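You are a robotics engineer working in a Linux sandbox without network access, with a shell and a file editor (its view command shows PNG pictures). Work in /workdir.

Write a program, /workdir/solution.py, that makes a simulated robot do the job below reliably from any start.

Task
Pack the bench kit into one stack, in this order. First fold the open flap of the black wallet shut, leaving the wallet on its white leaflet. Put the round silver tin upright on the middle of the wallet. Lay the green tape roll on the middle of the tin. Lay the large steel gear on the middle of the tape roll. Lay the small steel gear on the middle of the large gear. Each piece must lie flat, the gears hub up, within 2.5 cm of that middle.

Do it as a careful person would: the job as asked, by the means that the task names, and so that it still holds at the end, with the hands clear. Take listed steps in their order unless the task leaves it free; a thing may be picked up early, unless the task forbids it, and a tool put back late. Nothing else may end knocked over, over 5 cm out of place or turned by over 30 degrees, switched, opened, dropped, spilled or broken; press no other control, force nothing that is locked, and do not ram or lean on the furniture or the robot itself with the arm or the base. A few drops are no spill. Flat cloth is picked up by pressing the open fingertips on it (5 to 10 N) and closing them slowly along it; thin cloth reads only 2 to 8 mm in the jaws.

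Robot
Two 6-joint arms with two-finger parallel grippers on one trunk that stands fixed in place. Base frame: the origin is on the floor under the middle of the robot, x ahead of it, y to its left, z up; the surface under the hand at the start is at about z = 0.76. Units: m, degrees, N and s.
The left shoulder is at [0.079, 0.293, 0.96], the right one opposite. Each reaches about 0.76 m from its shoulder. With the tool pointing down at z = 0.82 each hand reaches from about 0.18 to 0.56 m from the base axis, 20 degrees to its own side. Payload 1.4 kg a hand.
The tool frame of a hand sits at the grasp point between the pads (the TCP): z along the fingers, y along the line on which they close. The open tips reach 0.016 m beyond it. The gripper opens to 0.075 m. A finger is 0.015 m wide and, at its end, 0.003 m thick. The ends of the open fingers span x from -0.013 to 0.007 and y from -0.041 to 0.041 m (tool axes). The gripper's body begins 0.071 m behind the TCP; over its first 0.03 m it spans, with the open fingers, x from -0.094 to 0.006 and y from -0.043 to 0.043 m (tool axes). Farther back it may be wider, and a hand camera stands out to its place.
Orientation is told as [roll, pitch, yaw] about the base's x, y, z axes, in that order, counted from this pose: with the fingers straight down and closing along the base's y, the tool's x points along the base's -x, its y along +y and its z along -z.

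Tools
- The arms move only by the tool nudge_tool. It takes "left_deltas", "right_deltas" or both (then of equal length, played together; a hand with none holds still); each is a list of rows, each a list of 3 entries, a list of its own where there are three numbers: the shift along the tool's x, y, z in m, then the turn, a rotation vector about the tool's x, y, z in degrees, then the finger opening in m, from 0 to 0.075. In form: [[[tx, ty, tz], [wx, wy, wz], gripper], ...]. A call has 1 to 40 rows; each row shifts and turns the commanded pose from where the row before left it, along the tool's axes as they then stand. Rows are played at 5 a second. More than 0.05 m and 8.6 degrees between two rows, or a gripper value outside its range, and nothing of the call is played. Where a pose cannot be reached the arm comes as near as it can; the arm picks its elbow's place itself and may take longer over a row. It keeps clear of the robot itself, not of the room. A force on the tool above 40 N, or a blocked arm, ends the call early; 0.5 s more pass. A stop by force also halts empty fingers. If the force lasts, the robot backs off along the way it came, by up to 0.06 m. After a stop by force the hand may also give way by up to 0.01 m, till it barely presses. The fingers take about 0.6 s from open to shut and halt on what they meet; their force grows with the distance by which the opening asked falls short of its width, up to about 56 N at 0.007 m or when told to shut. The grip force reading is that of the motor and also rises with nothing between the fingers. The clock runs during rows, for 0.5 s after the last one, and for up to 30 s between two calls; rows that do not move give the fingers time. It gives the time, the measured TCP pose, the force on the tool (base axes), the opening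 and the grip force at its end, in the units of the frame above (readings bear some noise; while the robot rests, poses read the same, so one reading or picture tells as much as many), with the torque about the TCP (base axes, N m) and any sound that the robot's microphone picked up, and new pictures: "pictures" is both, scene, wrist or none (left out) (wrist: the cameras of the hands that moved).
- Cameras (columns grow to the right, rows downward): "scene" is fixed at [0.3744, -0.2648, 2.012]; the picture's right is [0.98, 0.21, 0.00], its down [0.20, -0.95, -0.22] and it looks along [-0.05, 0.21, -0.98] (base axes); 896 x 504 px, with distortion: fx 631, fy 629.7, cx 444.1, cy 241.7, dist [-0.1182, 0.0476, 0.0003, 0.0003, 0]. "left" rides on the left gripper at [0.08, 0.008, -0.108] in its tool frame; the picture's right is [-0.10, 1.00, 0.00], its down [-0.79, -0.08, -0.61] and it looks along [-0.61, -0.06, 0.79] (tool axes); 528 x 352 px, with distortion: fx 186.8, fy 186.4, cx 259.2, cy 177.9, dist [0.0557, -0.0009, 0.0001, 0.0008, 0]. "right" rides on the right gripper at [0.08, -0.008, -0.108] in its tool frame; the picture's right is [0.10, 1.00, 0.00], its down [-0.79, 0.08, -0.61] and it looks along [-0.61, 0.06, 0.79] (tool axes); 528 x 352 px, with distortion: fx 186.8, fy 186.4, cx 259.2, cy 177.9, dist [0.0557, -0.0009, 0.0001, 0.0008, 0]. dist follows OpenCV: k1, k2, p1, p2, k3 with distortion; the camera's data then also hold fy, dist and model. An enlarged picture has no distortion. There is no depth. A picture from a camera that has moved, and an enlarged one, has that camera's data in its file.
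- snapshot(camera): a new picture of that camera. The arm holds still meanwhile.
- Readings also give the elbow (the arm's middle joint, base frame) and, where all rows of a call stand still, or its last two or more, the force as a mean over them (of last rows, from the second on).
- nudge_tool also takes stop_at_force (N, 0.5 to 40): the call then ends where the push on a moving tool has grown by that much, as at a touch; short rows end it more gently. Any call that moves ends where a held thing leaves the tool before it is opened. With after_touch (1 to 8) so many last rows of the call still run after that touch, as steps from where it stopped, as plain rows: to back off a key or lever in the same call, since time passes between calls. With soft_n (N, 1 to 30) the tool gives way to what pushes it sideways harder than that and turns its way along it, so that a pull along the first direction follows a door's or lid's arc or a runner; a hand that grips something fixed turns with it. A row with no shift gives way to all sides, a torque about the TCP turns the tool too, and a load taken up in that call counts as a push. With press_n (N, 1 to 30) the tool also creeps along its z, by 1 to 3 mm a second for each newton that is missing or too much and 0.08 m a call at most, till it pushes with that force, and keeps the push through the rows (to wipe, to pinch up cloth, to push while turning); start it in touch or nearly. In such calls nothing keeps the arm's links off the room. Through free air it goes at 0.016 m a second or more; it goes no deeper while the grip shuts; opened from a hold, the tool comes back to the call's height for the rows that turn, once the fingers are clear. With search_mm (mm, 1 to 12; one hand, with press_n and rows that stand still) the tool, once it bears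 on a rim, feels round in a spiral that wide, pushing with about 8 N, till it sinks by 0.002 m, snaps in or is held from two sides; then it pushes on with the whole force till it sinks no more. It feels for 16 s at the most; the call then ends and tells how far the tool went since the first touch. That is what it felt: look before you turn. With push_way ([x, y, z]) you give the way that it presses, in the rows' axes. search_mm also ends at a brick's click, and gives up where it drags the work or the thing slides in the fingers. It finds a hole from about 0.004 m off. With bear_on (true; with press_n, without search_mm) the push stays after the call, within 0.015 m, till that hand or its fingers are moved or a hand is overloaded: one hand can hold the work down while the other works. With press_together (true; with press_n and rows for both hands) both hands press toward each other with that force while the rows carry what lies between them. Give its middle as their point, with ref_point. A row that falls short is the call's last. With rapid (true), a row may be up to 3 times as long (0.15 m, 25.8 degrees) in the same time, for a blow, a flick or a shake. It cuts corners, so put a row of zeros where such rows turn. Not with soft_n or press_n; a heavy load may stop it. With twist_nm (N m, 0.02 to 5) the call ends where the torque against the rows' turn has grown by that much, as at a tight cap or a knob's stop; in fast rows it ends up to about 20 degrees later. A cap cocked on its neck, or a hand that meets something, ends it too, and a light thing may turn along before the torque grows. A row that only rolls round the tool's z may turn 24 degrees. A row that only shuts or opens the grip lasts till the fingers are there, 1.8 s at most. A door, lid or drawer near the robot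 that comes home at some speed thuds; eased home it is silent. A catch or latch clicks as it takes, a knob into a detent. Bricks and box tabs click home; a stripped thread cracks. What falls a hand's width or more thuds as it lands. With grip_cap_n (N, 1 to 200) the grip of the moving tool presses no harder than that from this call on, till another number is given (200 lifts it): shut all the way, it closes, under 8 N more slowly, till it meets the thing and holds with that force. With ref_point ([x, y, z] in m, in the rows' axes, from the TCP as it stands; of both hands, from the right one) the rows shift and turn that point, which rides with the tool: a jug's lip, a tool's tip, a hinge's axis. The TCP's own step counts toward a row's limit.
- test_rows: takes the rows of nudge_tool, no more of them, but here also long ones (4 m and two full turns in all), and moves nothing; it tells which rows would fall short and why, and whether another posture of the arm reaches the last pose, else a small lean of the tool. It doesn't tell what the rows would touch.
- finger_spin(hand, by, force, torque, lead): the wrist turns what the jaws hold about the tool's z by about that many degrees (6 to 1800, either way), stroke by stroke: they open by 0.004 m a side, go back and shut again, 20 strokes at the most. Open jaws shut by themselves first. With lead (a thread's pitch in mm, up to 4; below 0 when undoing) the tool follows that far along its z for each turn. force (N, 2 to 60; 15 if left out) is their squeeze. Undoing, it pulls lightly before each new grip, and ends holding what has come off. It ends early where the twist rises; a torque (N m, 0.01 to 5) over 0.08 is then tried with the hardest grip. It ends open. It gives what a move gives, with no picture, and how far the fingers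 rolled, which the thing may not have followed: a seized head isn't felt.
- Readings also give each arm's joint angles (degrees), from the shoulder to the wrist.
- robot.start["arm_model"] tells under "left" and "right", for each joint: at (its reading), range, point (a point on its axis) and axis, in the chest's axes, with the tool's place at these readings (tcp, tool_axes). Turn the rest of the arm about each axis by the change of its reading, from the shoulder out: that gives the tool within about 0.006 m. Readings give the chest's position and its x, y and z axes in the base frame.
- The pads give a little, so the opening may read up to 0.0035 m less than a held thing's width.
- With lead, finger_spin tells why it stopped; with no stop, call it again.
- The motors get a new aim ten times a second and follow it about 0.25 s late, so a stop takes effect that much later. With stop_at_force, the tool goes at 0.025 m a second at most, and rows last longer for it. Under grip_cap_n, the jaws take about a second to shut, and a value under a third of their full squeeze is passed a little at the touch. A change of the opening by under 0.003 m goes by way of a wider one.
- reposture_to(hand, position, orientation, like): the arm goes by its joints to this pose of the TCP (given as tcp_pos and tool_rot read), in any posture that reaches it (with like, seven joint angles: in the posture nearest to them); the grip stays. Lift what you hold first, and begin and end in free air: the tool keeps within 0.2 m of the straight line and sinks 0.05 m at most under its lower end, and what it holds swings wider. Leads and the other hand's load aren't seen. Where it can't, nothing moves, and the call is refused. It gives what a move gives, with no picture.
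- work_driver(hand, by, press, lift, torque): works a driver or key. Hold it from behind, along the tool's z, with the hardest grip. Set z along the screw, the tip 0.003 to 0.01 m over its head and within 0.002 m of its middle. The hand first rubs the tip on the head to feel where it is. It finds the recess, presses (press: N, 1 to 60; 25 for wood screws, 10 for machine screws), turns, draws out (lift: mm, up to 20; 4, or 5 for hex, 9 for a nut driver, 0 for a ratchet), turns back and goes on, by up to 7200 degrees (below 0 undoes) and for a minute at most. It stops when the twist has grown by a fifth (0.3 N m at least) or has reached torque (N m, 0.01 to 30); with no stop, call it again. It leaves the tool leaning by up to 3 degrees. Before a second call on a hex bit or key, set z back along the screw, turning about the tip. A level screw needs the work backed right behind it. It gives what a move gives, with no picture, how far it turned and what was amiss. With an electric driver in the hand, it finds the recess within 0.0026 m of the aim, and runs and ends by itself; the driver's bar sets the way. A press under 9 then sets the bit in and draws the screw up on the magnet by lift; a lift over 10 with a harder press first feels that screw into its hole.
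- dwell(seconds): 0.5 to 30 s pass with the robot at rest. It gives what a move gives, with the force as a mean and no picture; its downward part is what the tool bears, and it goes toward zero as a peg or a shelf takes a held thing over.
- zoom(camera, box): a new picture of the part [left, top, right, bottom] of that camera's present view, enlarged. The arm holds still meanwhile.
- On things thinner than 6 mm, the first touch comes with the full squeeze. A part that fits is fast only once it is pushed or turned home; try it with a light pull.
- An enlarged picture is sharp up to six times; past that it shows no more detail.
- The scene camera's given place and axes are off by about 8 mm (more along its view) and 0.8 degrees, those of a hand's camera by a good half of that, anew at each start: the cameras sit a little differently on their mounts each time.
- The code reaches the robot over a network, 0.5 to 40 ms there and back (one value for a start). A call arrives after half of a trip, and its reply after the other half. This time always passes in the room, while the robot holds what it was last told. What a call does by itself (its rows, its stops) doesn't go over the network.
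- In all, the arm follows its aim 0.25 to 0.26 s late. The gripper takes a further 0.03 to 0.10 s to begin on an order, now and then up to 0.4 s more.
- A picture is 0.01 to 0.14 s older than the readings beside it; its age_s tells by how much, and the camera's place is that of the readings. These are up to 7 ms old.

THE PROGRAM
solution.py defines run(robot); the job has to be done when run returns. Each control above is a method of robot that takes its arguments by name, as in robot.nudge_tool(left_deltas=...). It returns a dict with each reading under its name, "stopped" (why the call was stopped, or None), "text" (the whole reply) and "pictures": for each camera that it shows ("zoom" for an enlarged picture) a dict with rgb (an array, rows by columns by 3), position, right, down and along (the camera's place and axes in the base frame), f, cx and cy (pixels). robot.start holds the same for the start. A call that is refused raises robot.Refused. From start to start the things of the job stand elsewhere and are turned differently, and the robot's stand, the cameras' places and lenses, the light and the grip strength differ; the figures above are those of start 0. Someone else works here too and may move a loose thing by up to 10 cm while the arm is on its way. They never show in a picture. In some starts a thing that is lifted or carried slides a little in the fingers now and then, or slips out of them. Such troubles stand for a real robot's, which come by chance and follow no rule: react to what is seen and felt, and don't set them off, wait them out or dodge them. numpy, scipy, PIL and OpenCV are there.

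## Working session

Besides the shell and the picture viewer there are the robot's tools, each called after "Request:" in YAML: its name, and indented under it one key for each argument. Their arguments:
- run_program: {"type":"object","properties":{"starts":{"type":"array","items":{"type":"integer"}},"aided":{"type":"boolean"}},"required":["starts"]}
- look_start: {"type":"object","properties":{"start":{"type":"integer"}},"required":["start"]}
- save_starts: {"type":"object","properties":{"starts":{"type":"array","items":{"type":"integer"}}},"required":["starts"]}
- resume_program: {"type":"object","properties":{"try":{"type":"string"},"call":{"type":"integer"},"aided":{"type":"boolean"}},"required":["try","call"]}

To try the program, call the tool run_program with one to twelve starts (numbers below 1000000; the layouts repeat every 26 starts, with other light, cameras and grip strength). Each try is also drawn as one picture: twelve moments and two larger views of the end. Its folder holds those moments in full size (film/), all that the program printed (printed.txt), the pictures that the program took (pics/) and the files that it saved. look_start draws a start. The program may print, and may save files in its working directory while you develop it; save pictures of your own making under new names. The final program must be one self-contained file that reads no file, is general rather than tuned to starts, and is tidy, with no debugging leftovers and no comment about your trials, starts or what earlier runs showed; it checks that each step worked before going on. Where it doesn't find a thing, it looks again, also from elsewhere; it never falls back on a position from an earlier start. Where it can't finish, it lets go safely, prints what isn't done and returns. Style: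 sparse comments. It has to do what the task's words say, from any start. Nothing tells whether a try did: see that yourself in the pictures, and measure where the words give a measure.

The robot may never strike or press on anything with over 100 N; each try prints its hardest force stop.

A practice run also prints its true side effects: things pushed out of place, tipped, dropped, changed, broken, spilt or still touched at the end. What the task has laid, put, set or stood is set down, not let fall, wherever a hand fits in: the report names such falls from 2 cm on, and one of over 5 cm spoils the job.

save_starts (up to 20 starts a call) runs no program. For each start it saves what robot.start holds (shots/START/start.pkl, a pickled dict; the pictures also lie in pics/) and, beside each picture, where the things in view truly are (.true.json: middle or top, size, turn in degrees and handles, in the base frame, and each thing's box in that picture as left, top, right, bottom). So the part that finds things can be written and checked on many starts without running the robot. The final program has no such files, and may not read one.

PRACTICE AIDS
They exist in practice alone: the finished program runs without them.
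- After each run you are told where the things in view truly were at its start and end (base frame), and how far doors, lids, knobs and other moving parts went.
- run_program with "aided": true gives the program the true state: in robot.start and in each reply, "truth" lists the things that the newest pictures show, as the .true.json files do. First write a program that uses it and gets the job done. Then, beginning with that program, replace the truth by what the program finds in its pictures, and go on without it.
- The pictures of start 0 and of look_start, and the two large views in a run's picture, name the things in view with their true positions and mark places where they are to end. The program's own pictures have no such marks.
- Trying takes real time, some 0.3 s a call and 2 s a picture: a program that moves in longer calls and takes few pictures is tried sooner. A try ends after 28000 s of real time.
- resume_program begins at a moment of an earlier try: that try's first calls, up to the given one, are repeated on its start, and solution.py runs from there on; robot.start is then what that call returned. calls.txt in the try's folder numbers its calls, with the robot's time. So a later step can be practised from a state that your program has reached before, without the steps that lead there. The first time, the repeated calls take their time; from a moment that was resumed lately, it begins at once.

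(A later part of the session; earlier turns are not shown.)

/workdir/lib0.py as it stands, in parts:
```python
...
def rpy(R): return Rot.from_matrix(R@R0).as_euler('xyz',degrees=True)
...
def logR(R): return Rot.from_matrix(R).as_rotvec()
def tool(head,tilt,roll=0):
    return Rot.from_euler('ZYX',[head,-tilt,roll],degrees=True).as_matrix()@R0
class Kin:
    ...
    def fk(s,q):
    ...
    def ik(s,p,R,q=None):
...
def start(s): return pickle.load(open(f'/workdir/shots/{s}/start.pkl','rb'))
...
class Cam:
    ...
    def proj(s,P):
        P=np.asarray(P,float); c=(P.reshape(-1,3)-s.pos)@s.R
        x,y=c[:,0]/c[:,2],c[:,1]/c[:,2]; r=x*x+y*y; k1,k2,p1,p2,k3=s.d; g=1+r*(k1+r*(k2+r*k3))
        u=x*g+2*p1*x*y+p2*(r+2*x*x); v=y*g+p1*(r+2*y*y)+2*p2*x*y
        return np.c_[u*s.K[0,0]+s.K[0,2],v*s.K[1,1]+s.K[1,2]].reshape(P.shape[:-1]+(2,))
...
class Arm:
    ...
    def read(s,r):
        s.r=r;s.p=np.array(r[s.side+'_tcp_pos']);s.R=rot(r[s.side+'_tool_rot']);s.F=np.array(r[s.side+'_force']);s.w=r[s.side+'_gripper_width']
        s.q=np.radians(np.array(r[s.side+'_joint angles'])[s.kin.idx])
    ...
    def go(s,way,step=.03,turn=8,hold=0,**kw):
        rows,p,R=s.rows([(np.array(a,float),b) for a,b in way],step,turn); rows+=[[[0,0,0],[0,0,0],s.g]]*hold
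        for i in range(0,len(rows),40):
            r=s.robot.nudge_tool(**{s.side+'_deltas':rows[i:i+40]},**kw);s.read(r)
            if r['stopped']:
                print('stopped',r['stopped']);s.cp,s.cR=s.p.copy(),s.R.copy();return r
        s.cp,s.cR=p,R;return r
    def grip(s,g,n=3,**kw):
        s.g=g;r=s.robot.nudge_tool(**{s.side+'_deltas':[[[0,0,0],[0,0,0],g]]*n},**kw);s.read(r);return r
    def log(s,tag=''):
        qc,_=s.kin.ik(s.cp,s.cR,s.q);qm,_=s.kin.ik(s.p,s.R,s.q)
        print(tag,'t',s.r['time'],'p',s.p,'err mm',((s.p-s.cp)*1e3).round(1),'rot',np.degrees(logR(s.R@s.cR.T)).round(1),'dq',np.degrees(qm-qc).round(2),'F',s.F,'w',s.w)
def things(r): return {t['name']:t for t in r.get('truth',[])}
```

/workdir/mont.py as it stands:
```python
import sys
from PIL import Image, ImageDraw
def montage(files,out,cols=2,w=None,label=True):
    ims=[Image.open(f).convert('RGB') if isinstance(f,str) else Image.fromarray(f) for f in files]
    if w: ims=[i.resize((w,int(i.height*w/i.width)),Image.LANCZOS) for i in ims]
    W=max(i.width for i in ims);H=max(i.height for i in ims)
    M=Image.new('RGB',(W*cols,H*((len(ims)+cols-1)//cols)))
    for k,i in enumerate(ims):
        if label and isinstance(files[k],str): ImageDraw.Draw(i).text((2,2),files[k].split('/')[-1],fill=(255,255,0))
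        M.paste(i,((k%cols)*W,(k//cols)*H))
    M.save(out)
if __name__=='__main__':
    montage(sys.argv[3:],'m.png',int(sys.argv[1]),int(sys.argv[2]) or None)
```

View /workdir/m.png

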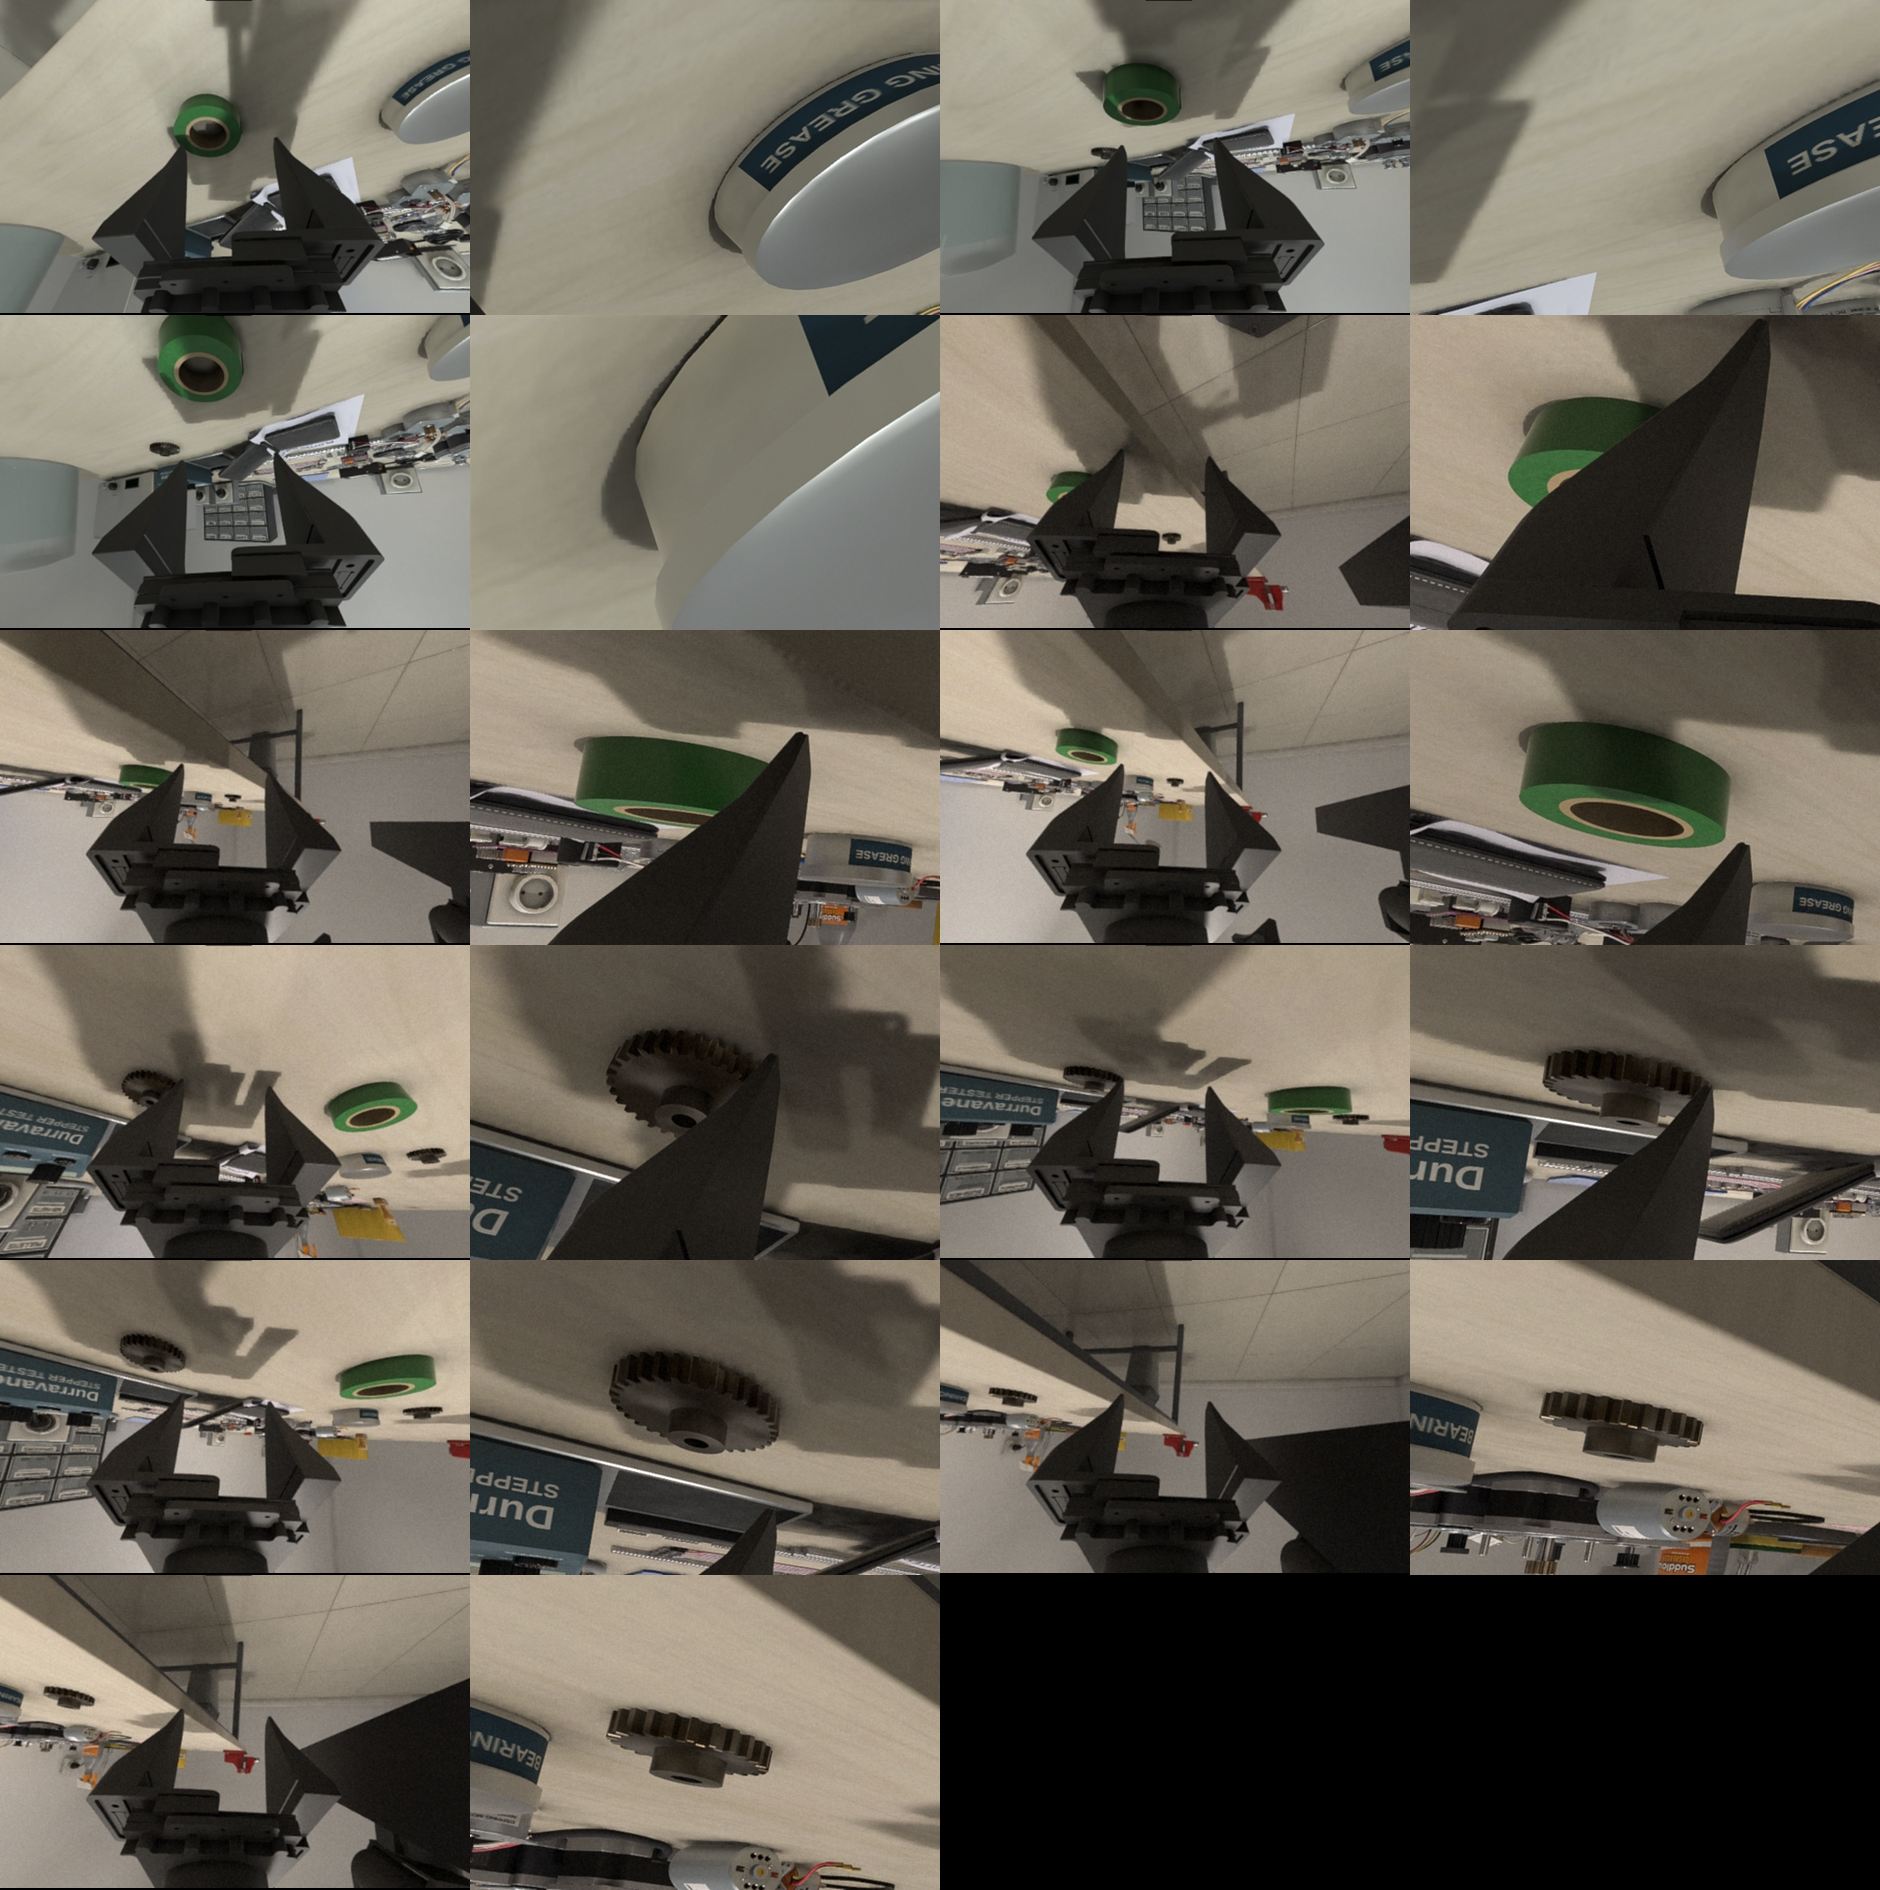

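```bash
cd /workdir; for s in 0 1 3; do echo $s; cut -c1-170 runs/005_start$s/log.txt; done; python3 - <<'EOF'
from lib0 import *
st,T,D=pickle.load(open('runs/005_start1/data.pkl','rb'))
print(D[0][2]['text'][:300])
for d in D:
    if d[0]=='wrist': print(d[2]['text'][:900]); break
print(st['left_tcp_pos'],st['left_tool_rot'],st['right_tcp_pos'],st['right_tool_rot'])
EOF
```

```text
0
grease tin t 7.8 p [ 0.3989 -0.0385  0.8032] err mm [ -31.1 -188.5  -39.8] rot [ -0.4  -0.8 -16.1] dq [ 22.98  19.52 -23.56   3.25   1.97   6.59] F [-0.7 -0.2  2. ] w 0.0
623 is not a number from 0 to 528
grease tin t 9.1 p [ 0.3911 -0.0314  0.796 ] err mm [ -30.2 -184.9  -50.4] rot [  0.1   0.2 -16.1] dq [ 23.67  20.72 -18.84  -1.46   3.74   6.56] F [ 3.8 -2.8 -0.6] w 0.0
720 is not a number from 0 to 528
grease tin t 10.5 p [ 0.3971 -0.0356  0.8017] err mm [ -32.9 -185.6  -51.3] rot [  0.4   0.5 -16.3] dq [ 24.25  21.55 -17.47  -3.19   5.63   5.68] F [ 3.2 -1.5 -0.7] w 0.
1120 is not a number from 0 to 528
grease tin t 11.9 p [ 0.4094 -0.047   0.8314] err mm [ -38.  -189.9  -54.7] rot [  0.5   0.5 -16.2] dq [ 24.16  21.17 -15.93  -4.24   5.69   5.56] F [ 0.4  0.8 -1.7] w 0.
1585 is not a number from 0 to 528
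wallet t 14.8 p [ 0.4431 -0.1755  0.8646] err mm [ -93.8 -157.9  -54.9] rot [ -1.4  -2.9 -12.5] dq [18.19 11.81 -9.31 -5.42  3.76  4.41] F [-2.7  3.9 -1.8] w 0.075
wallet t 16.1 p [ 0.4463 -0.1805  0.8622] err mm [ -98.7 -157.5  -64.8] rot [ -0.6  -1.8 -12.9] dq [18.53 10.9  -3.33 -9.2   4.57  3.36] F [ 1.8 -1.5 -2.5] w 0.075
551 is not a number from 0 to 528
wallet t 17.5 p [ 0.4602 -0.1977  0.9222] err mm [-100.9 -164.   -39.7] rot [ -2.6  -3.8 -12.9] dq [ 18.49   6.99  -0.93 -10.51   4.55   3.29] F [-6.3  6.6 -1.2] w 0.075
814 is not a number from 0 to 528
insulating tape t 25.3 p [0.2682 0.1058 0.8007] err mm [-52.8 161.8 -38.3] rot [ 1.  -0.7 15.6] dq [ 19.77  22.18 -26.3    2.95   1.08   4.05] F [1.2 0.1 2.1] w 0.075
-21 is not a number from 0 to 528
insulating tape t 26.6 p [0.2644 0.0953 0.796 ] err mm [-49.9 157.6 -46.9] rot [ 0.2  0.2 15.9] dq [ 19.9   24.02 -21.93  -2.04   1.77   3.59] F [ 1.9  3.3 -1.1] w 0.075
-125 is not a number from 0 to 528
insulating tape t 28.0 p [0.2685 0.1006 0.8009] err mm [-52.5 156.6 -48.1] rot [-0.3  0.1 15.9] dq [ 20.3   25.37 -20.37  -4.61   3.15   3.09] F [ 2.7  3.  -2.1] w 0.075
-733 is not a number from 0 to 528
insulating tape t 29.4 p [0.2765 0.1142 0.8307] err mm [-58.  157.6 -50.6] rot [-0.3  0.1 15.9] dq [ 20.14  24.75 -18.45  -5.93   3.04   2.98] F [ 0.  -0.2 -2.4] w 0.075
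6607 is not a number from 0 to 528
large spur gear t 33.0 p [0.453  0.0407 0.803 ] err mm [-25.  208.7 -35. ] rot [ 0.7 -0.9 16.2] dq [ 23.39  21.9  -31.35   8.45   1.79   6.91] F [0.2 0.9 2.2] w 0.075
-238 is not a number from 0 to 528
large spur gear t 34.4 p [0.4429 0.0329 0.7942] err mm [-26.1 203.7 -47.1] rot [ 0.   0.1 16. ] dq [ 24.16  20.19 -21.74   1.89   3.96   7.09] F [ 3.8  2.5 -0.1] w 0.075
-359 is not a number from 0 to 528
large spur gear t 35.7 p [0.4493 0.0364 0.7985] err mm [-28.7 204.4 -49.5] rot [-0.1  0.9 15.8] dq [ 24.67  20.4  -19.9    0.73   5.98   6.61] F [ 3.1  2.4 -1.6] w 0.075
-853 is not a number from 0 to 528
large spur gear t 37.1 p [0.4625 0.0456 0.8293] err mm [-33.5 207.9 -52.2] rot [-0.3  0.5 16. ] dq [ 24.48  20.   -18.02  -1.07   5.93   6.08] F [ 0.7 -0.1 -1.5] w 0.075
-965 is not a number from 0 to 528
small spur gear t 40.9 p [0.222  0.2256 0.8262] err mm [-58.  113.6 -11.8] rot [ 2.8 -3.1  9.8] dq [ 11.55  22.23 -38.33  12.35   2.19   1.16] F [ 2.9 11.3 -0.7] w 0.075
small spur gear t 41.7 p [0.2216 0.2264 0.8257] err mm [-53.9 122.8 -15.4] rot [-10.3   2.5   9.7] dq [ 11.64  35.03 -61.74  37.14   2.27   1.05] F [3.3 9.3 0.4] w 0.075
small spur gear t 43.1 p [0.2246 0.2364 0.8304] err mm [-55.4 124.4 -17.6] rot [-10.5   3.    9.6] dq [ 11.64  25.98 -45.55  30.39   2.22   0.76] F [ 1.1  3.5 -0.1] w 0.0
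-96 is not a number from 0 to 352
small spur gear t 44.4 p [0.2315 0.2576 0.8663] err mm [-57.5 128.8 -15.5] rot [-9.8  2.6  9.7] dq [ 11.59  29.69 -51.09  31.41   2.18   0.55] F [-2.5 -7.5 -0.6] w 0.075
-618 is not a number from 0 to 352
1
grease tin t 7.5 p [ 0.4563 -0.0171  0.8159] err mm [ -73.7 -167.1  -27.1] rot [-0.   3.  -8.7] dq [ 20.4    9.19 -11.11   4.74   1.34  11.73] F [ 5.7 -4.2 -0.8] w 0.0751
grease tin t 8.8 p [ 0.4501 -0.0143  0.8196] err mm [ -70.8 -167.2  -26.2] rot [-0.1  3.2 -9.2] dq [21.66  8.06 -8.32  3.48  4.58 11.73] F [ 5.  -3.1 -1.3] w 0.0751
grease tin t 10.2 p [ 0.4586 -0.0181  0.8252] err mm [ -71.4 -168.1  -27.8] rot [-0.1  3.2 -9.2] dq [22.59  7.66 -7.14  2.98  8.05 10.88] F [ 4.2 -3.3 -1.4] w 0.0751
grease tin t 11.6 p [ 0.4739 -0.0269  0.857 ] err mm [ -74.4 -171.1  -30.3] rot [ 0.2  3.  -9.2] dq [22.28  7.45 -6.14  2.11  8.06 10.41] F [-1.3  0.8 -1.2] w 0.0751
insulating tape t 19.3 p [ 0.3399 -0.0391  0.7802] err mm [-113.1   -6.1  -58.8] rot [ 0.  -0.6 21.3] dq [  8.91 -13.04  37.83 -24.92  -2.9  -12.06] F [ 0.3 -0.3  1.8] w 
insulating tape t 20.7 p [ 0.3365 -0.0457  0.7785] err mm [-108.6   -7.3  -63.5] rot [-0.3 -0.6 21.4] dq [  6.97  -6.9   29.61 -22.26  -6.62 -12.87] F [ 3.2  3.2 -1. ] w 
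insulating tape t 22.1 p [ 0.3379 -0.0439  0.7809] err mm [-115.1  -10.9  -68.1] rot [-1.5  0.2 21.5] dq [  5.3   -2.9   26.8  -21.69 -10.48 -12.47] F [ 2.3  2.2 -2.3] w 
insulating tape t 23.5 p [ 0.3471 -0.0296  0.8139] err mm [-121.7   -7.3  -69.1] rot [-1.1  0.3 21.6] dq [  6.02  -7.21  30.01 -20.81 -10.39 -11.77] F [-0.7 -1.8 -2.6] w 
large spur gear t 27.2 p [ 0.5144 -0.1632  0.7821] err mm [-54.6  46.8 -55.9] rot [-0.3 -1.1 21.8] dq [  6.86  -8.82  29.8  -21.53  -3.42 -14.55] F [1.3 0.3 1.3] w 0.0751
large spur gear t 28.6 p [ 0.5074 -0.1682  0.7774] err mm [-52.1  43.5 -63.4] rot [-0.8 -0.5 21.6] dq [  5.12  -0.71  17.84 -16.51  -7.42 -14.81] F [ 4.3  2.5 -1.4] w 0.0
large spur gear t 30.0 p [ 0.5108 -0.1661  0.7816] err mm [-58.2  43.9 -66.4] rot [-1.1  0.6 21.8] dq [  3.54   2.35  14.67 -14.78 -12.05 -13.86] F [ 4.   1.8 -4. ] w 0.0
large spur gear t 31.4 p [ 0.5249 -0.1566  0.8133] err mm [-63.   50.1 -69.1] rot [-0.7  0.6 21.9] dq [  4.23  -0.33  18.24 -15.81 -11.89 -13.12] F [ 0.1 -0.7 -2.3] w 0.0
small spur gear t 36.0 p [0.2578 0.1589 0.7872] err mm [-193.2  -23.1  -60.8] rot [-0.3 -0.6 21.8] dq [ 14.69 -17.04  48.16 -30.95  -4.58  -5.5 ] F [-0.3  0.2  2.6] w 0.0
small spur gear t 37.4 p [0.2614 0.1701 0.8056] err mm [-201.8  -27.   -77.7] rot [-1.7  0.5 21.9] dq [ 14.83 -22.3   59.37 -35.18  -4.58  -5.41] F [-0.1 -0.7 -3.4] w 0.0
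3
grease tin t 7.7 p [ 0.4254 -0.0818  0.8076] err mm [ -54.6 -231.8  -35.4] rot [ -0.8  -0.3 -15.5] dq [ 26.47  24.   -35.62  11.18   2.39  10.73] F [ 1.  -2.4  0.8] w 0.0
933 is not a number from 0 to 528
grease tin t 9.0 p [ 0.416  -0.072   0.7999] err mm [ -55.1 -225.2  -46.2] rot [  0.    0.7 -15.6] dq [ 27.53  20.65 -23.29   3.73   5.61  10.56] F [ 3.4 -4.1 -1. ] w 0.0
1058 is not a number from 0 to 528
grease tin t 10.4 p [ 0.4236 -0.0778  0.8047] err mm [ -56.4 -227.8  -48.3] rot [  0.1   0.8 -15.6] dq [ 28.42  20.69 -21.01   1.71   8.7    9.43] F [ 2.9 -3.1 -0.6] w 0.
1743 is not a number from 0 to 528
grease tin t 11.7 p [ 0.4366 -0.0879  0.8361] err mm [ -61.3 -231.5  -50.7] rot [  0.2   0.6 -15.6] dq [ 28.12  20.43 -19.61   0.46   8.63   9.12] F [ 0.1  0.2 -2.1] w 0.
853 is not a number from 0 to 528
wallet t 14.4 p [ 0.4745 -0.2099  0.8905] err mm [-130.5 -173.9  -36.5] rot [ -0.3  -0.5 -10.3] dq [20.64  8.97 -9.03 -0.05  7.44  7.25] F [ 1.  -1.2 -0.4] w 0.075
549 is not a number from 0 to 528
insulating tape t 18.0 p [ 0.2669 -0.22    0.9131] err mm [-134.1  -45.    74.1] rot [ -0.1  11.2 -21. ] dq [ -2.91 -26.75  13.64  23.75  -0.44  18.38] F [ 0.9 -0.1  1.7]
insulating tape t 19.4 p [ 0.2558 -0.2185  0.9158] err mm [-136.5  -40.3   73. ] rot [ -0.2  12.  -21. ] dq [  2.23 -29.88   5.83  36.6    5.57  22.9 ] F [ 2.4 -0.5  2. ]
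insulating tape t 20.8 p [ 0.2664 -0.218   0.9209] err mm [-134.6  -43.    71.9] rot [ -0.5  11.8 -21. ] dq [  7.31 -35.56   1.    49.02  14.08  25.15] F [1.7 0.  1.5] w 
insulating tape t 22.1 p [ 0.29   -0.2198  0.9461] err mm [-128.4  -51.2   64.7] rot [ -0.5  11.3 -21.1] dq [  3.84 -29.99   1.29  42.02  12.58  21.98] F [-2.5  0.9 -2.5]
large spur gear t 25.8 p [ 0.3642 -0.358   0.9022] err mm [-173.8  -86.    64.2] rot [ -1.2   8.7 -21.1] dq [-13.5  -33.02  35.86   5.89   3.11   7.22] F [1.4 2.3 8.9] w 
large spur gear t 27.1 p [ 0.3465 -0.3544  0.8897] err mm [-182.   -81.8   48.7] rot [ -0.1  12.  -21.1] dq [-12.88 -31.32  26.4   17.08   4.05   7.21] F [ 2.4 -1.1  0.4]
large spur gear t 28.5 p [ 0.3567 -0.357   0.8961] err mm [-181.3  -85.    48.1] rot [  0.   12.1 -21.1] dq [-11.78 -35.28  22.34  25.43   6.28   6.97] F [ 1.8 -0.8  0.3]
large spur gear t 29.8 p [ 0.3803 -0.3628  0.9257] err mm [-176.7  -91.9   43.7] rot [ -0.1  11.6 -21.3] dq [-12.13 -32.27  21.71  22.44   6.32   6.71] F [-4.1  1.  -1.6]
small spur gear t 32.5 p [ 0.3981 -0.2659  0.9359] err mm [ -56.9 -281.9   97.9] rot [  2.   -8.7 -44.1] dq [-31.66 -50.94  55.27 -12.42   5.5   11.3 ] F [-2.2 -0.4  6.3]
small spur gear t 33.8 p [ 0.3889 -0.2663  0.9239] err mm [ -58.6 -276.3   83. ] rot [  1.   -7.6 -44.3] dq [-29.25 -45.64  41.13  -1.72  10.11  11.51] F [ 3.2 -0.6  1.5]
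small spur gear t 35.2 p [ 0.3931 -0.2689  0.927 ] err mm [ -61.9 -284.9   79. ] rot [ -0.1  -6.6 -43.9] dq [-27.59 -46.54  37.09   4.7   13.97   9.05] F [ 2.3 -0.9  1.1]
530 is not a number from 0 to 528
small spur gear t 36.1 p [ 0.3948 -0.27    0.9363] err mm [ -75.2 -298.    54. ] rot [ -1.1  -5.8 -43.9] dq [-27.73 -46.53  43.05  -0.14  14.08   8.66] F [-2.7 -0.9 -2.5]
531 is not a number from 0 to 528
taken
time: 7.5
left_tcp_pos: [0.4563, -0.0171, 0.8159]
left_tool_rot: [-1.2, -12.2, -26.1]
left_force: [5.7, -4.2, -0.8]
left_mean force: [6.13, -4.48, -0.36]
left_moment: [-0.07, 0.04, 0.02]
left_gripper_width: 0.0751
left_gripper_force: 0.1
left_joint angles: [38.1, 60.0, 0.0, 51.0, 56.8, 91.3, 11.8]
left_elbow: [0.2559, 0.146, 1.0919]
right_tcp_pos: [0.3075, -0.5041, 1.0188]
right_tool_rot: [-0.4, -0.2, -7.7]
right_force: [3.1, -1.2, 1.3]
right_mean force: [2.39, -1.23, 1.27]
right_moment: [-0.04, 0.01, 0.06]
right_gripper_width: 0.0751
right_gripper_force: 0.0
right_joint angles: [-35.7, 20.0, 0.0, 72.0, 87.6, 90.3, -28.0]
right_elbow: [0.15, -0.364, 1.2081]
left joints allow a turn about the tool's z of: [130.0, -110.0]
chest position: [0.0, 0.0, 0.96]
chest axes: [[1.0, 0.0, 0.0], [0.0, 1.0, 0.0], [0.0, 0.0, 1.0]]
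[0.3587, 0.1626, 0.9452] [-0.5, -0.1, -0.1] [0.3259, -0.5234, 0.9454] [-0.7, -0.2, -0.2]
```

```bash
cd /workdir; python3 - <<'EOF'
s=open('lib0.py').read()
s=s.replace("""        s.cp,s.cR=p,R;return r
""","""        s.cp,s.cR=p,R
        if np.linalg.norm(s.p-p)>.04 or np.linalg.norm(logR(s.R@R.T))>.09: print('RESYNC',s.p,p); s.cp,s.cR=s.p.copy(),s.R.copy()
        return r
    def qc(s): return s.kin.ik(s.cp,s.cR,s.q)[0]
    def qm(s): return s.kin.ik(s.p,s.R,s.q)[0]
    def goq(s,qs,deg=6,**kw):
        way=[];q=s.qc()
        for Q in qs:
            n=max(1,int(np.ceil(np.degrees(np.abs(Q-q).max())/deg)))
            way+=[s.kin.fk(q+(Q-q)*(i+1)/n)[:2] for i in range(n)];q=Q
        return s.go(way,step=.049,turn=8.5,**kw)
    def park(s):
        q=s.qc();up=np.radians([0,5,92,62,90,0]);up[0]=q[0];P=up.copy();P[0]=np.radians(-70)
        if s.cp[2]<.93: s.go([([s.cp[0],s.cp[1],s.cp[2]+.05],s.cR)])
        return s.goq([up,P])
    def goto(s,p,R,**kw):
        hi=np.array([p[0],p[1],max(p[2],.93)]);q,e=s.kin.ik(hi,R)
        q0=s.qc()
        if abs(q0[0]-q[0])>.8: q0[0]=q[0];s.goq([q0,q])
        else: s.goq([q])
        return s.go([(p,R)],**kw)
""")
open('lib0.py','w').write(s)
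from lib0 import *
d=start(0)
for side in('left','right'):
    k=Kin(d,side)
    for q in ([0,5,92,62,90,0],[-70,5,92,62,90,0]):
        p,R,_,P=k.fk(np.radians(q));print(p.round(3),rpy(R).round(),P[2:4].round(2))
EOF
cat > solution.py <<'EOF'
import sys; sys.path.insert(0,'/workdir')
from lib0 import *
np.set_printoptions(precision=4,suppress=True,linewidth=200)
def run(robot):
    sys.stdout=open('log.txt','w')
    A={'left':Arm(robot,'left'),'right':Arm(robot,'right')}
    T=things(robot.start); D=[]
    for a in A.values(): a.park(); a.log('park')
    r=robot.snapshot(camera='scene'); T.update(things(r)); sc=Cam(r['pictures']['scene']); D.append(('scene',None,r))
    for n in ['wallet','grease tin','insulating tape','large spur gear','small spur gear']:
        c=np.array(T[n]['centre']); 
        if n=='wallet': c=np.array(T['wallet flap']['pivot'])
        u,v=sc.proj(c); h=(.15 if n=='wallet' else .06)*sc.K[0,0]/np.linalg.norm(c-sc.pos)
        r=robot.zoom(camera='scene',box=[int(max(0,u-h)),int(max(0,v-h)),int(min(896,u+h)),int(min(504,v+h))]); D.append(('szoom',n,r))
    for side,names in (('left',['grease tin','small spur gear']),('right',['insulating tape','large spur gear'])):
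        a=A[side]
        for n in names:
            c=np.array(T[n]['centre']);v=c-a.kin.pt[0];v[2]=0;h=np.degrees(np.arctan2(v[1],v[0]))
            for tilt,up,back in ((15,.07,0),(30,.07,0.01),(45,.07,0.0),(45,.12,-.02)):
                R=tool(h,tilt);p=c+[0,0,up]-back*v/np.linalg.norm(v)
                q,e=a.kin.ik(p,R)
                if e>1e-3 or np.min(np.minimum(q-a.kin.rng[:,0],a.kin.rng[:,1]-q))<.1: continue
                if np.linalg.norm(p-a.cp)>.08: r=a.goto(p,R,hold=2,pictures='wrist')
                else: r=a.go([(p,R)],hold=2,pictures='wrist')
                a.log(n); T.update(things(r)); c=np.array(T[n]['centre'])
                cam=Cam(r['pictures'][side]);u,v_=cam.proj(c);hh=.06*cam.K[0,0]/((c-cam.pos)@cam.R[:,2])
                try: z=robot.zoom(camera=side,box=[int(max(0,u-hh*1.3)),int(max(0,v_-hh*.87)),int(min(528,u+hh*1.3)),int(min(352,v_+hh*.87))])
                except robot.Refused as e: print(e); z=None
                D.append(('wrist',n,r,z,side,tilt,a.qc(),a.qm()))
        a.park()
    pickle.dump((robot.start,T,D),open('data.pkl','wb'))
    sys.stdout.close(); sys.stdout=sys.__stdout__
EOF
```

```text
[0.399 0.3   1.013] [  0. -21.  -0.] [[0.1  0.3  1.22]
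 [0.35 0.3  1.25]]
[0.176 0.618 1.013] [  0. -21.  70.] [[0.07 0.34 1.22]
 [0.16 0.58 1.25]]
[ 0.398 -0.3    1.013] [ -0. -21.  -0.] [[ 0.1  -0.3   1.22]
 [ 0.35 -0.3   1.25]]
[ 0.176 -0.618  1.013] [ -0. -21. -70.] [[ 0.07 -0.34  1.22]
 [ 0.16 -0.58  1.25]]
```

Request:
run_program:
  starts: [0,1,3]
  aided: true

```text
start 0: the program ran to its end; ended at 60 s after 48 calls; force stops 0; side effects: none; picture: runs/006_start0/film.png
truly, at the start (base frame, m): wallet flap middle [0.555, 0.08, 0.791], turned to 149.8 degrees (shut 0.0, open 175.0); grease tin middle [0.43, 0.15, 0.773], turned -90.0 degrees; wallet middle [0.545, -0.023, 0.767], turned 85.0 degrees; insulating tape middle [0.321, -0.056, 0.769], turned 116.0 degrees; grease tin lid middle [0.43, 0.15, 0.784], turned -90.0 degrees; large spur gear middle [0.478, -0.168, 0.768], turned -59.0 degrees; small spur gear middle [0.28, 0.112, 0.768], turned -52.0 degrees; tester power key middle [0.564, -0.25, 0.814], slid to -0.0 (shut 0.0, open 0.002); tester run key middle [0.564, -0.281, 0.814], slid to -0.0 (shut 0.0, open 0.002); motor lead middle [0.567, 0.206, 0.766]; five-way motor plug middle [0.562, 0.234, 0.764], turned -13.0 degrees; tester speed dial middle [0.595, -0.26, 0.821], turned to 0.0 degrees (shut 0.0, open 120.0); pinion middle [0.593, 0.171, 0.79], turned to -0.0 degrees (shut 0.0, open 360.0); tester ohm key middle [0.564, -0.312, 0.814], slid to -0.0 (shut 0.0, open 0.002); parts leaflet middle [0.529, -0.025, 0.762], its own corners [[0.593, -0.113, 0.76], [0.596, -0.102, 0.761], [0.443, -0.077, 0.763], [0.439, -0.087, 0.76]], 52% lying open; hollow-ended pulley middle [0.588, 0.249, 0.79], turned to 0.0 degrees (shut 0.0, open 360.0)
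truly, at the end (base frame, m): wallet flap middle [0.555, 0.08, 0.791], turned to 149.8 degrees (shut 0.0, open 175.0); grease tin middle [0.43, 0.15, 0.773], turned -90.0 degrees; wallet middle [0.545, -0.023, 0.767], turned 85.0 degrees; insulating tape middle [0.321, -0.056, 0.769], turned 116.0 degrees; grease tin lid middle [0.43, 0.15, 0.784], turned -90.0 degrees; large spur gear middle [0.478, -0.168, 0.768], turned -59.0 degrees; small spur gear middle [0.28, 0.112, 0.768], turned -52.0 degrees; measuring jug middle [0.39, -0.53, 0.858], turned -90.0 degrees
truly, parts that move: wallet flap turns from 0 (shut) to 175 (open) degrees: 149.8 at the start, 149.8 to 149.8 on the way, 149.8 at the end; tester power key slides from 0 (shut) to 2 (open) mm: -0 at the start, -0 to -0 on the way, -0 at the end; tester run key slides from 0 (shut) to 2 (open) mm: -0 at the start, -0 to -0 on the way, -0 at the end; tester speed dial turns from 0 (shut) to 120 (open) degrees: 0 at the start, 0 to 0 on the way, 0 at the end; pinion turns from 0 (shut) to 360 (open) degrees: -0 at the start, -0 to -0 on the way, -0 at the end; tester ohm key slides from 0 (shut) to 2 (open) mm: -0 at the start, -0 to -0 on the way, -0 at the end; hollow-ended pulley turns from 0 (shut) to 360 (open) degrees: 0 at the start, 0 to 0 on the way, 0 at the end; tester direction knob turns from 0 (shut) to 60 (open) degrees: 0 at the start, 0 to 0 on the way, 0 at the end

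start 1: the program ran to its end; ended at 60 s after 48 calls; force stops 0; side effects: none; picture: runs/006_start1/film.png
truly, at the start (base frame, m): wallet flap middle [0.674, -0.088, 0.791], turned to 150.3 degrees (shut 0.0, open 175.0); grease tin middle [0.53, 0.15, 0.773], turned -90.0 degrees; wallet middle [0.659, 0.015, 0.767], turned -82.0 degrees; insulating tape middle [0.453, -0.033, 0.769], turned 153.0 degrees; grease tin lid middle [0.53, 0.15, 0.784], turned -90.0 degrees; large spur gear middle [0.569, -0.21, 0.768], turned -129.0 degrees; small spur gear middle [0.451, 0.182, 0.768], turned 157.0 degrees; measuring jug middle [0.49, -0.53, 0.858], turned -90.0 degrees; motor lead middle [0.667, 0.206, 0.766]; five-way motor plug middle [0.662, 0.234, 0.764], turned -13.0 degrees; pinion middle [0.693, 0.171, 0.79], turned to -0.0 degrees (shut 0.0, open 360.0); hollow-ended pulley middle [0.688, 0.249, 0.79], turned to 0.0 degrees (shut 0.0, open 360.0); brass-pinion round stepper motor middle [0.692, 0.173, 0.771], turned -146.0 degrees; ferrite-lead round stepper motor middle [0.69, 0.249, 0.77], turned -91.0 degrees; parts leaflet middle [0.674, 0.02, 0.762], its own corners [[0.591, 0.092, 0.76], [0.591, 0.08, 0.761], [0.744, 0.091, 0.772], [0.747, 0.102, 0.76]], 52% lying open; brushed motor middle [0.674, 0.369, 0.779], turned 91.0 degrees
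truly, at the end (base frame, m): wallet flap middle [0.674, -0.088, 0.791], turned to 150.3 degrees (shut 0.0, open 175.0); grease tin middle [0.53, 0.15, 0.773], turned -90.0 degrees; wallet middle [0.659, 0.015, 0.767], turned -82.0 degrees; insulating tape middle [0.453, -0.033, 0.769], turned 153.0 degrees; grease tin lid middle [0.53, 0.15, 0.784], turned -90.0 degrees; large spur gear middle [0.569, -0.21, 0.768], turned -129.0 degrees; small spur gear middle [0.451, 0.182, 0.768], turned 157.0 degrees; measuring jug middle [0.49, -0.53, 0.858], turned -90.0 degrees
truly, parts that move: wallet flap turns from 0 (shut) to 175 (open) degrees: 150.3 at the start, 150.3 to 150.3 on the way, 150.3 at the end; pinion turns from 0 (shut) to 360 (open) degrees: -0 at the start, -0 to -0 on the way, -0 at the end; hollow-ended pulley turns from 0 (shut) to 360 (open) degrees: 0 at the start, 0 to 0 on the way, 0 at the end; tester ohm key slides from 0 (shut) to 2 (open) mm: -0 at the start, -0 to -0 on the way, -0 at the end; tester run key slides from 0 (shut) to 2 (open) mm: -0 at the start, -0 to -0 on the way, -0 at the end; tester direction knob turns from 0 (shut) to 60 (open) degrees: 0 at the start, 0 to 0 on the way, 0 at the end; pinion turns from 0 (shut) to 360 (open) degrees: -0 at the start, -0 to -0 on the way, -0 at the end; pinion turns from 0 (shut) to 360 (open) degrees: -0 at the start, -0 to -0 on the way, -0 at the end

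start 3: the program ran to its end; ended at 60 s after 48 calls; force stops 0; side effects: none; picture: runs/006_start3/film.png
truly, at the start (base frame, m): wallet flap middle [0.626, -0.137, 0.792], turned to 149.6 degrees (shut 0.0, open 175.0); grease tin middle [0.48, 0.15, 0.773], turned -90.0 degrees; wallet middle [0.605, -0.036, 0.767], turned -78.0 degrees; insulating tape middle [0.401, -0.175, 0.769], turned -116.0 degrees; grease tin lid middle [0.48, 0.15, 0.784], turned -90.0 degrees; large spur gear middle [0.538, -0.272, 0.768], turned -172.0 degrees; small spur gear middle [0.455, 0.016, 0.768], turned -171.0 degrees; motor lead middle [0.617, 0.206, 0.766]; pinion middle [0.643, 0.171, 0.79], turned to -0.0 degrees (shut 0.0, open 360.0); five-way motor plug middle [0.612, 0.234, 0.764], turned -13.0 degrees; brass-pinion round stepper motor middle [0.642, 0.172, 0.771], turned -146.0 degrees; parts leaflet middle [0.619, -0.03, 0.762], its own corners [[0.532, 0.036, 0.76], [0.533, 0.024, 0.761], [0.686, 0.046, 0.763], [0.687, 0.056, 0.76]], 52% lying open; hollow-ended pulley middle [0.638, 0.249, 0.79], turned to 0.0 degrees (shut 0.0, open 360.0); tester power key middle [0.614, -0.25, 0.814], slid to -0.0 (shut 0.0, open 0.002); tester run key middle [0.614, -0.281, 0.814], slid to -0.0 (shut 0.0, open 0.002); ferrite-lead round stepper motor middle [0.64, 0.249, 0.77], turned -91.0 degrees
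truly, at the end (base frame, m): wallet flap middle [0.626, -0.137, 0.792], turned to 149.6 degrees (shut 0.0, open 175.0); grease tin middle [0.48, 0.15, 0.773], turned -90.0 degrees; wallet middle [0.605, -0.036, 0.767], turned -78.0 degrees; insulating tape middle [0.401, -0.175, 0.769], turned -116.0 degrees; grease tin lid middle [0.48, 0.15, 0.784], turned -90.0 degrees; large spur gear middle [0.538, -0.272, 0.768], turned -172.0 degrees; small spur gear middle [0.455, 0.016, 0.768], turned -171.0 degrees; measuring jug middle [0.44, -0.53, 0.858], turned -90.0 degrees
truly, parts that move: wallet flap turns from 0 (shut) to 175 (open) degrees: 149.6 at the start, 149.6 to 149.6 on the way, 149.6 at the end; pinion turns from 0 (shut) to 360 (open) degrees: -0 at the start, -0 to -0 on the way, -0 at the end; hollow-ended pulley turns from 0 (shut) to 360 (open) degrees: 0 at the start, 0 to 0 on the way, 0 at the end; tester power key slides from 0 (shut) to 2 (open) mm: -0 at the start, -0 to -0 on the way, -0 at the end; tester run key slides from 0 (shut) to 2 (open) mm: -0 at the start, -0 to -0 on the way, -0 at the end; tester ohm key slides from 0 (shut) to 2 (open) mm: -0 at the start, -0 to -0 on the way, -0 at the end; tester speed dial turns from 0 (shut) to 120 (open) degrees: 0 at the start, 0 to 0 on the way, 0 at the end; tester direction knob turns from 0 (shut) to 60 (open) degrees: 0 at the start, 0 to 0 on the way, 0 at the end
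```

```bash
cd /workdir; cut -c1-150 runs/006_start1/log.txt; python3 - <<'EOF'
from lib0 import *
from mont import montage
ims=[]
for s in (0,3):
  st,T,D=pickle.load(open(f'runs/006_start{s}/data.pkl','rb'))
  for i,d in enumerate(D):
    if d[0]=='wrist':
        _,n,r,z,side,tilt=d[:6]
        if z is not None and (i%4 in ((2,0) if s==0 else (3,1))):
            im=z['pictures']['zoom']['rgb'].copy(); cam=Cam(z['pictures']['zoom']); t=T[n]
            a=np.linspace(0,6.28,40)
            for h in t['foot_top_z']:
                P=np.c_[t['centre'][0]+t['size'][0]/2*np.cos(a),t['centre'][1]+t['size'][0]/2*np.sin(a),a*0+h]
                for u in cam.proj(P): cv2.circle(im,(int(u[0]),int(u[1])),1,(255,0,0),-1)
            ims+= [im]
montage(ims,'m.png',4,420)
EOF
```

```text
park t 4.6 p [0.177  0.6191 1.0124] err mm [ 1.2  1.  -0.2] rot [-0.   0.2 -0.1] dq [ 0.23  0.38 -0.39  0.11  0.21  0.03] F [2.3 2.2 1.6] w 0.0751
park t 7.5 p [ 0.1759 -0.6177  1.0135] err mm [0.1 0.5 0.9] rot [-0.   0.1  0.2] dq [ 0.08 -0.06 -0.14  0.21  0.06 -0.11] F [ 0.4 -0.5  0.1] w 0.0751
grease tin t 14.6 p [0.5315 0.1499 0.8459] err mm [ 1.5 -0.1  2.9] rot [-0.2 -0.4  0.2] dq [-0.07 -0.19 -0.28  0.08 -0.07  0.12] F [ 2.4 -0.7  0.8] w 
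grease tin t 15.9 p [0.521  0.1528 0.8392] err mm [ 0.5 -0.2 -3.8] rot [0.1 0.7 0.1] dq [-0.02  0.94 -0.86  0.62 -0.06  0.07] F [ 4.2 -1.4 -1. ] w 0.0
grease tin t 17.3 p [0.5298 0.1497 0.8372] err mm [-0.2 -0.3 -5.8] rot [0.2 0.9 0. ] dq [ 0.03  1.01 -0.63  0.53 -0.01  0.09] F [ 4.6 -1.7 -1.4] w 0.0
grease tin t 18.7 p [0.5462 0.1447 0.8837] err mm [-2.9  0.8 -9.3] rot [0.3 1.1 0. ] dq [-0.    0.77  0.47 -0.14 -0.03  0.07] F [-0.8  0.2 -3.1] w 0.0
small spur gear t 22.8 p [0.4537 0.1801 0.8427] err mm [ 2.7 -1.9  4.7] rot [-0.3 -0.7 -0.1] dq [ 0.1  -0.44 -0.39  0.03 -0.1  -0.  ] F [-0.5 -0.1  1.
small spur gear t 24.1 p [0.4432 0.1844 0.8352] err mm [ 1.8 -0.5 -2.8] rot [ 0.1  0.5 -0. ] dq [-0.01  0.98 -0.82  0.34 -0.01 -0.01] F [ 3.5 -2.  -0.
small spur gear t 25.5 p [0.4512 0.1824 0.8343] err mm [ 0.2  0.4 -3.7] rot [0.2 0.8 0.1] dq [-0.05  0.82 -0.58  0.56  0.03  0.03] F [ 3.4 -1.6 -0.7] 
small spur gear t 26.9 p [0.4679 0.1774 0.8816] err mm [-2.2  1.2 -6.4] rot [0.2 0.7 0.1] dq [-0.06  0.56  0.55 -0.41  0.03  0.03] F [ 0.1 -0.2 -2.3] 
insulating tape t 40.5 p [ 0.4554 -0.0314  0.8476] err mm [2.4 1.6 8.6] rot [ 0.7 -0.9 -0.2] dq [-0.04 -0.93 -0.26  0.09 -0.06  0.15] F [-0.4  0.3  2.
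insulating tape t 41.8 p [ 0.4444 -0.0394  0.836 ] err mm [-0.3 -0.8 -3. ] rot [-0.3  0.4 -0.1] dq [-0.05  0.48 -0.2   0.21  0.02  0.03] F [2.3 1.9 0.
insulating tape t 43.2 p [ 0.4528 -0.0339  0.8358] err mm [-0.2 -0.9 -3.2] rot [-0.3  0.5 -0.3] dq [-0.03  0.49 -0.28  0.39  0.18  0.19] F [ 3.3  2.5 
insulating tape t 44.5 p [ 0.4681 -0.0234  0.8827] err mm [-1.4 -1.6 -6.3] rot [-0.3  0.5 -0.2] dq [-0.04  0.47  0.53 -0.4   0.11  0.11] F [-0.5  0.  
large spur gear t 50.2 p [ 0.5685 -0.2093  0.8376] err mm [-0.5  0.7 -0.4] rot [0.1 0.  0.2] dq [ 0.05 -0.13  0.33 -0.2  -0.13 -0.11] F [3.8 1.2 0.1] 
large spur gear t 51.6 p [ 0.5603 -0.2111  0.835 ] err mm [ 1.1  0.6 -3. ] rot [-0.   0.5  0. ] dq [ 0.02  0.89 -0.98  0.59 -0.08  0.04] F [ 4.6  0.5 
large spur gear t 53.0 p [ 0.5672 -0.2101  0.8327] err mm [-1.8 -0.1 -5.3] rot [-0.1  0.7 -0. ] dq [0.03 0.56 0.03 0.11 0.04 0.04] F [-0.1 -0.1  0.3] 
large spur gear t 54.4 p [ 0.5855 -0.2068  0.8794] err mm [-3.2 -0.3 -8.6] rot [-0.1  0.8 -0. ] dq [ 0.04  0.48  0.86 -0.54  0.05  0.05] F [-0.3 -0.3 
```

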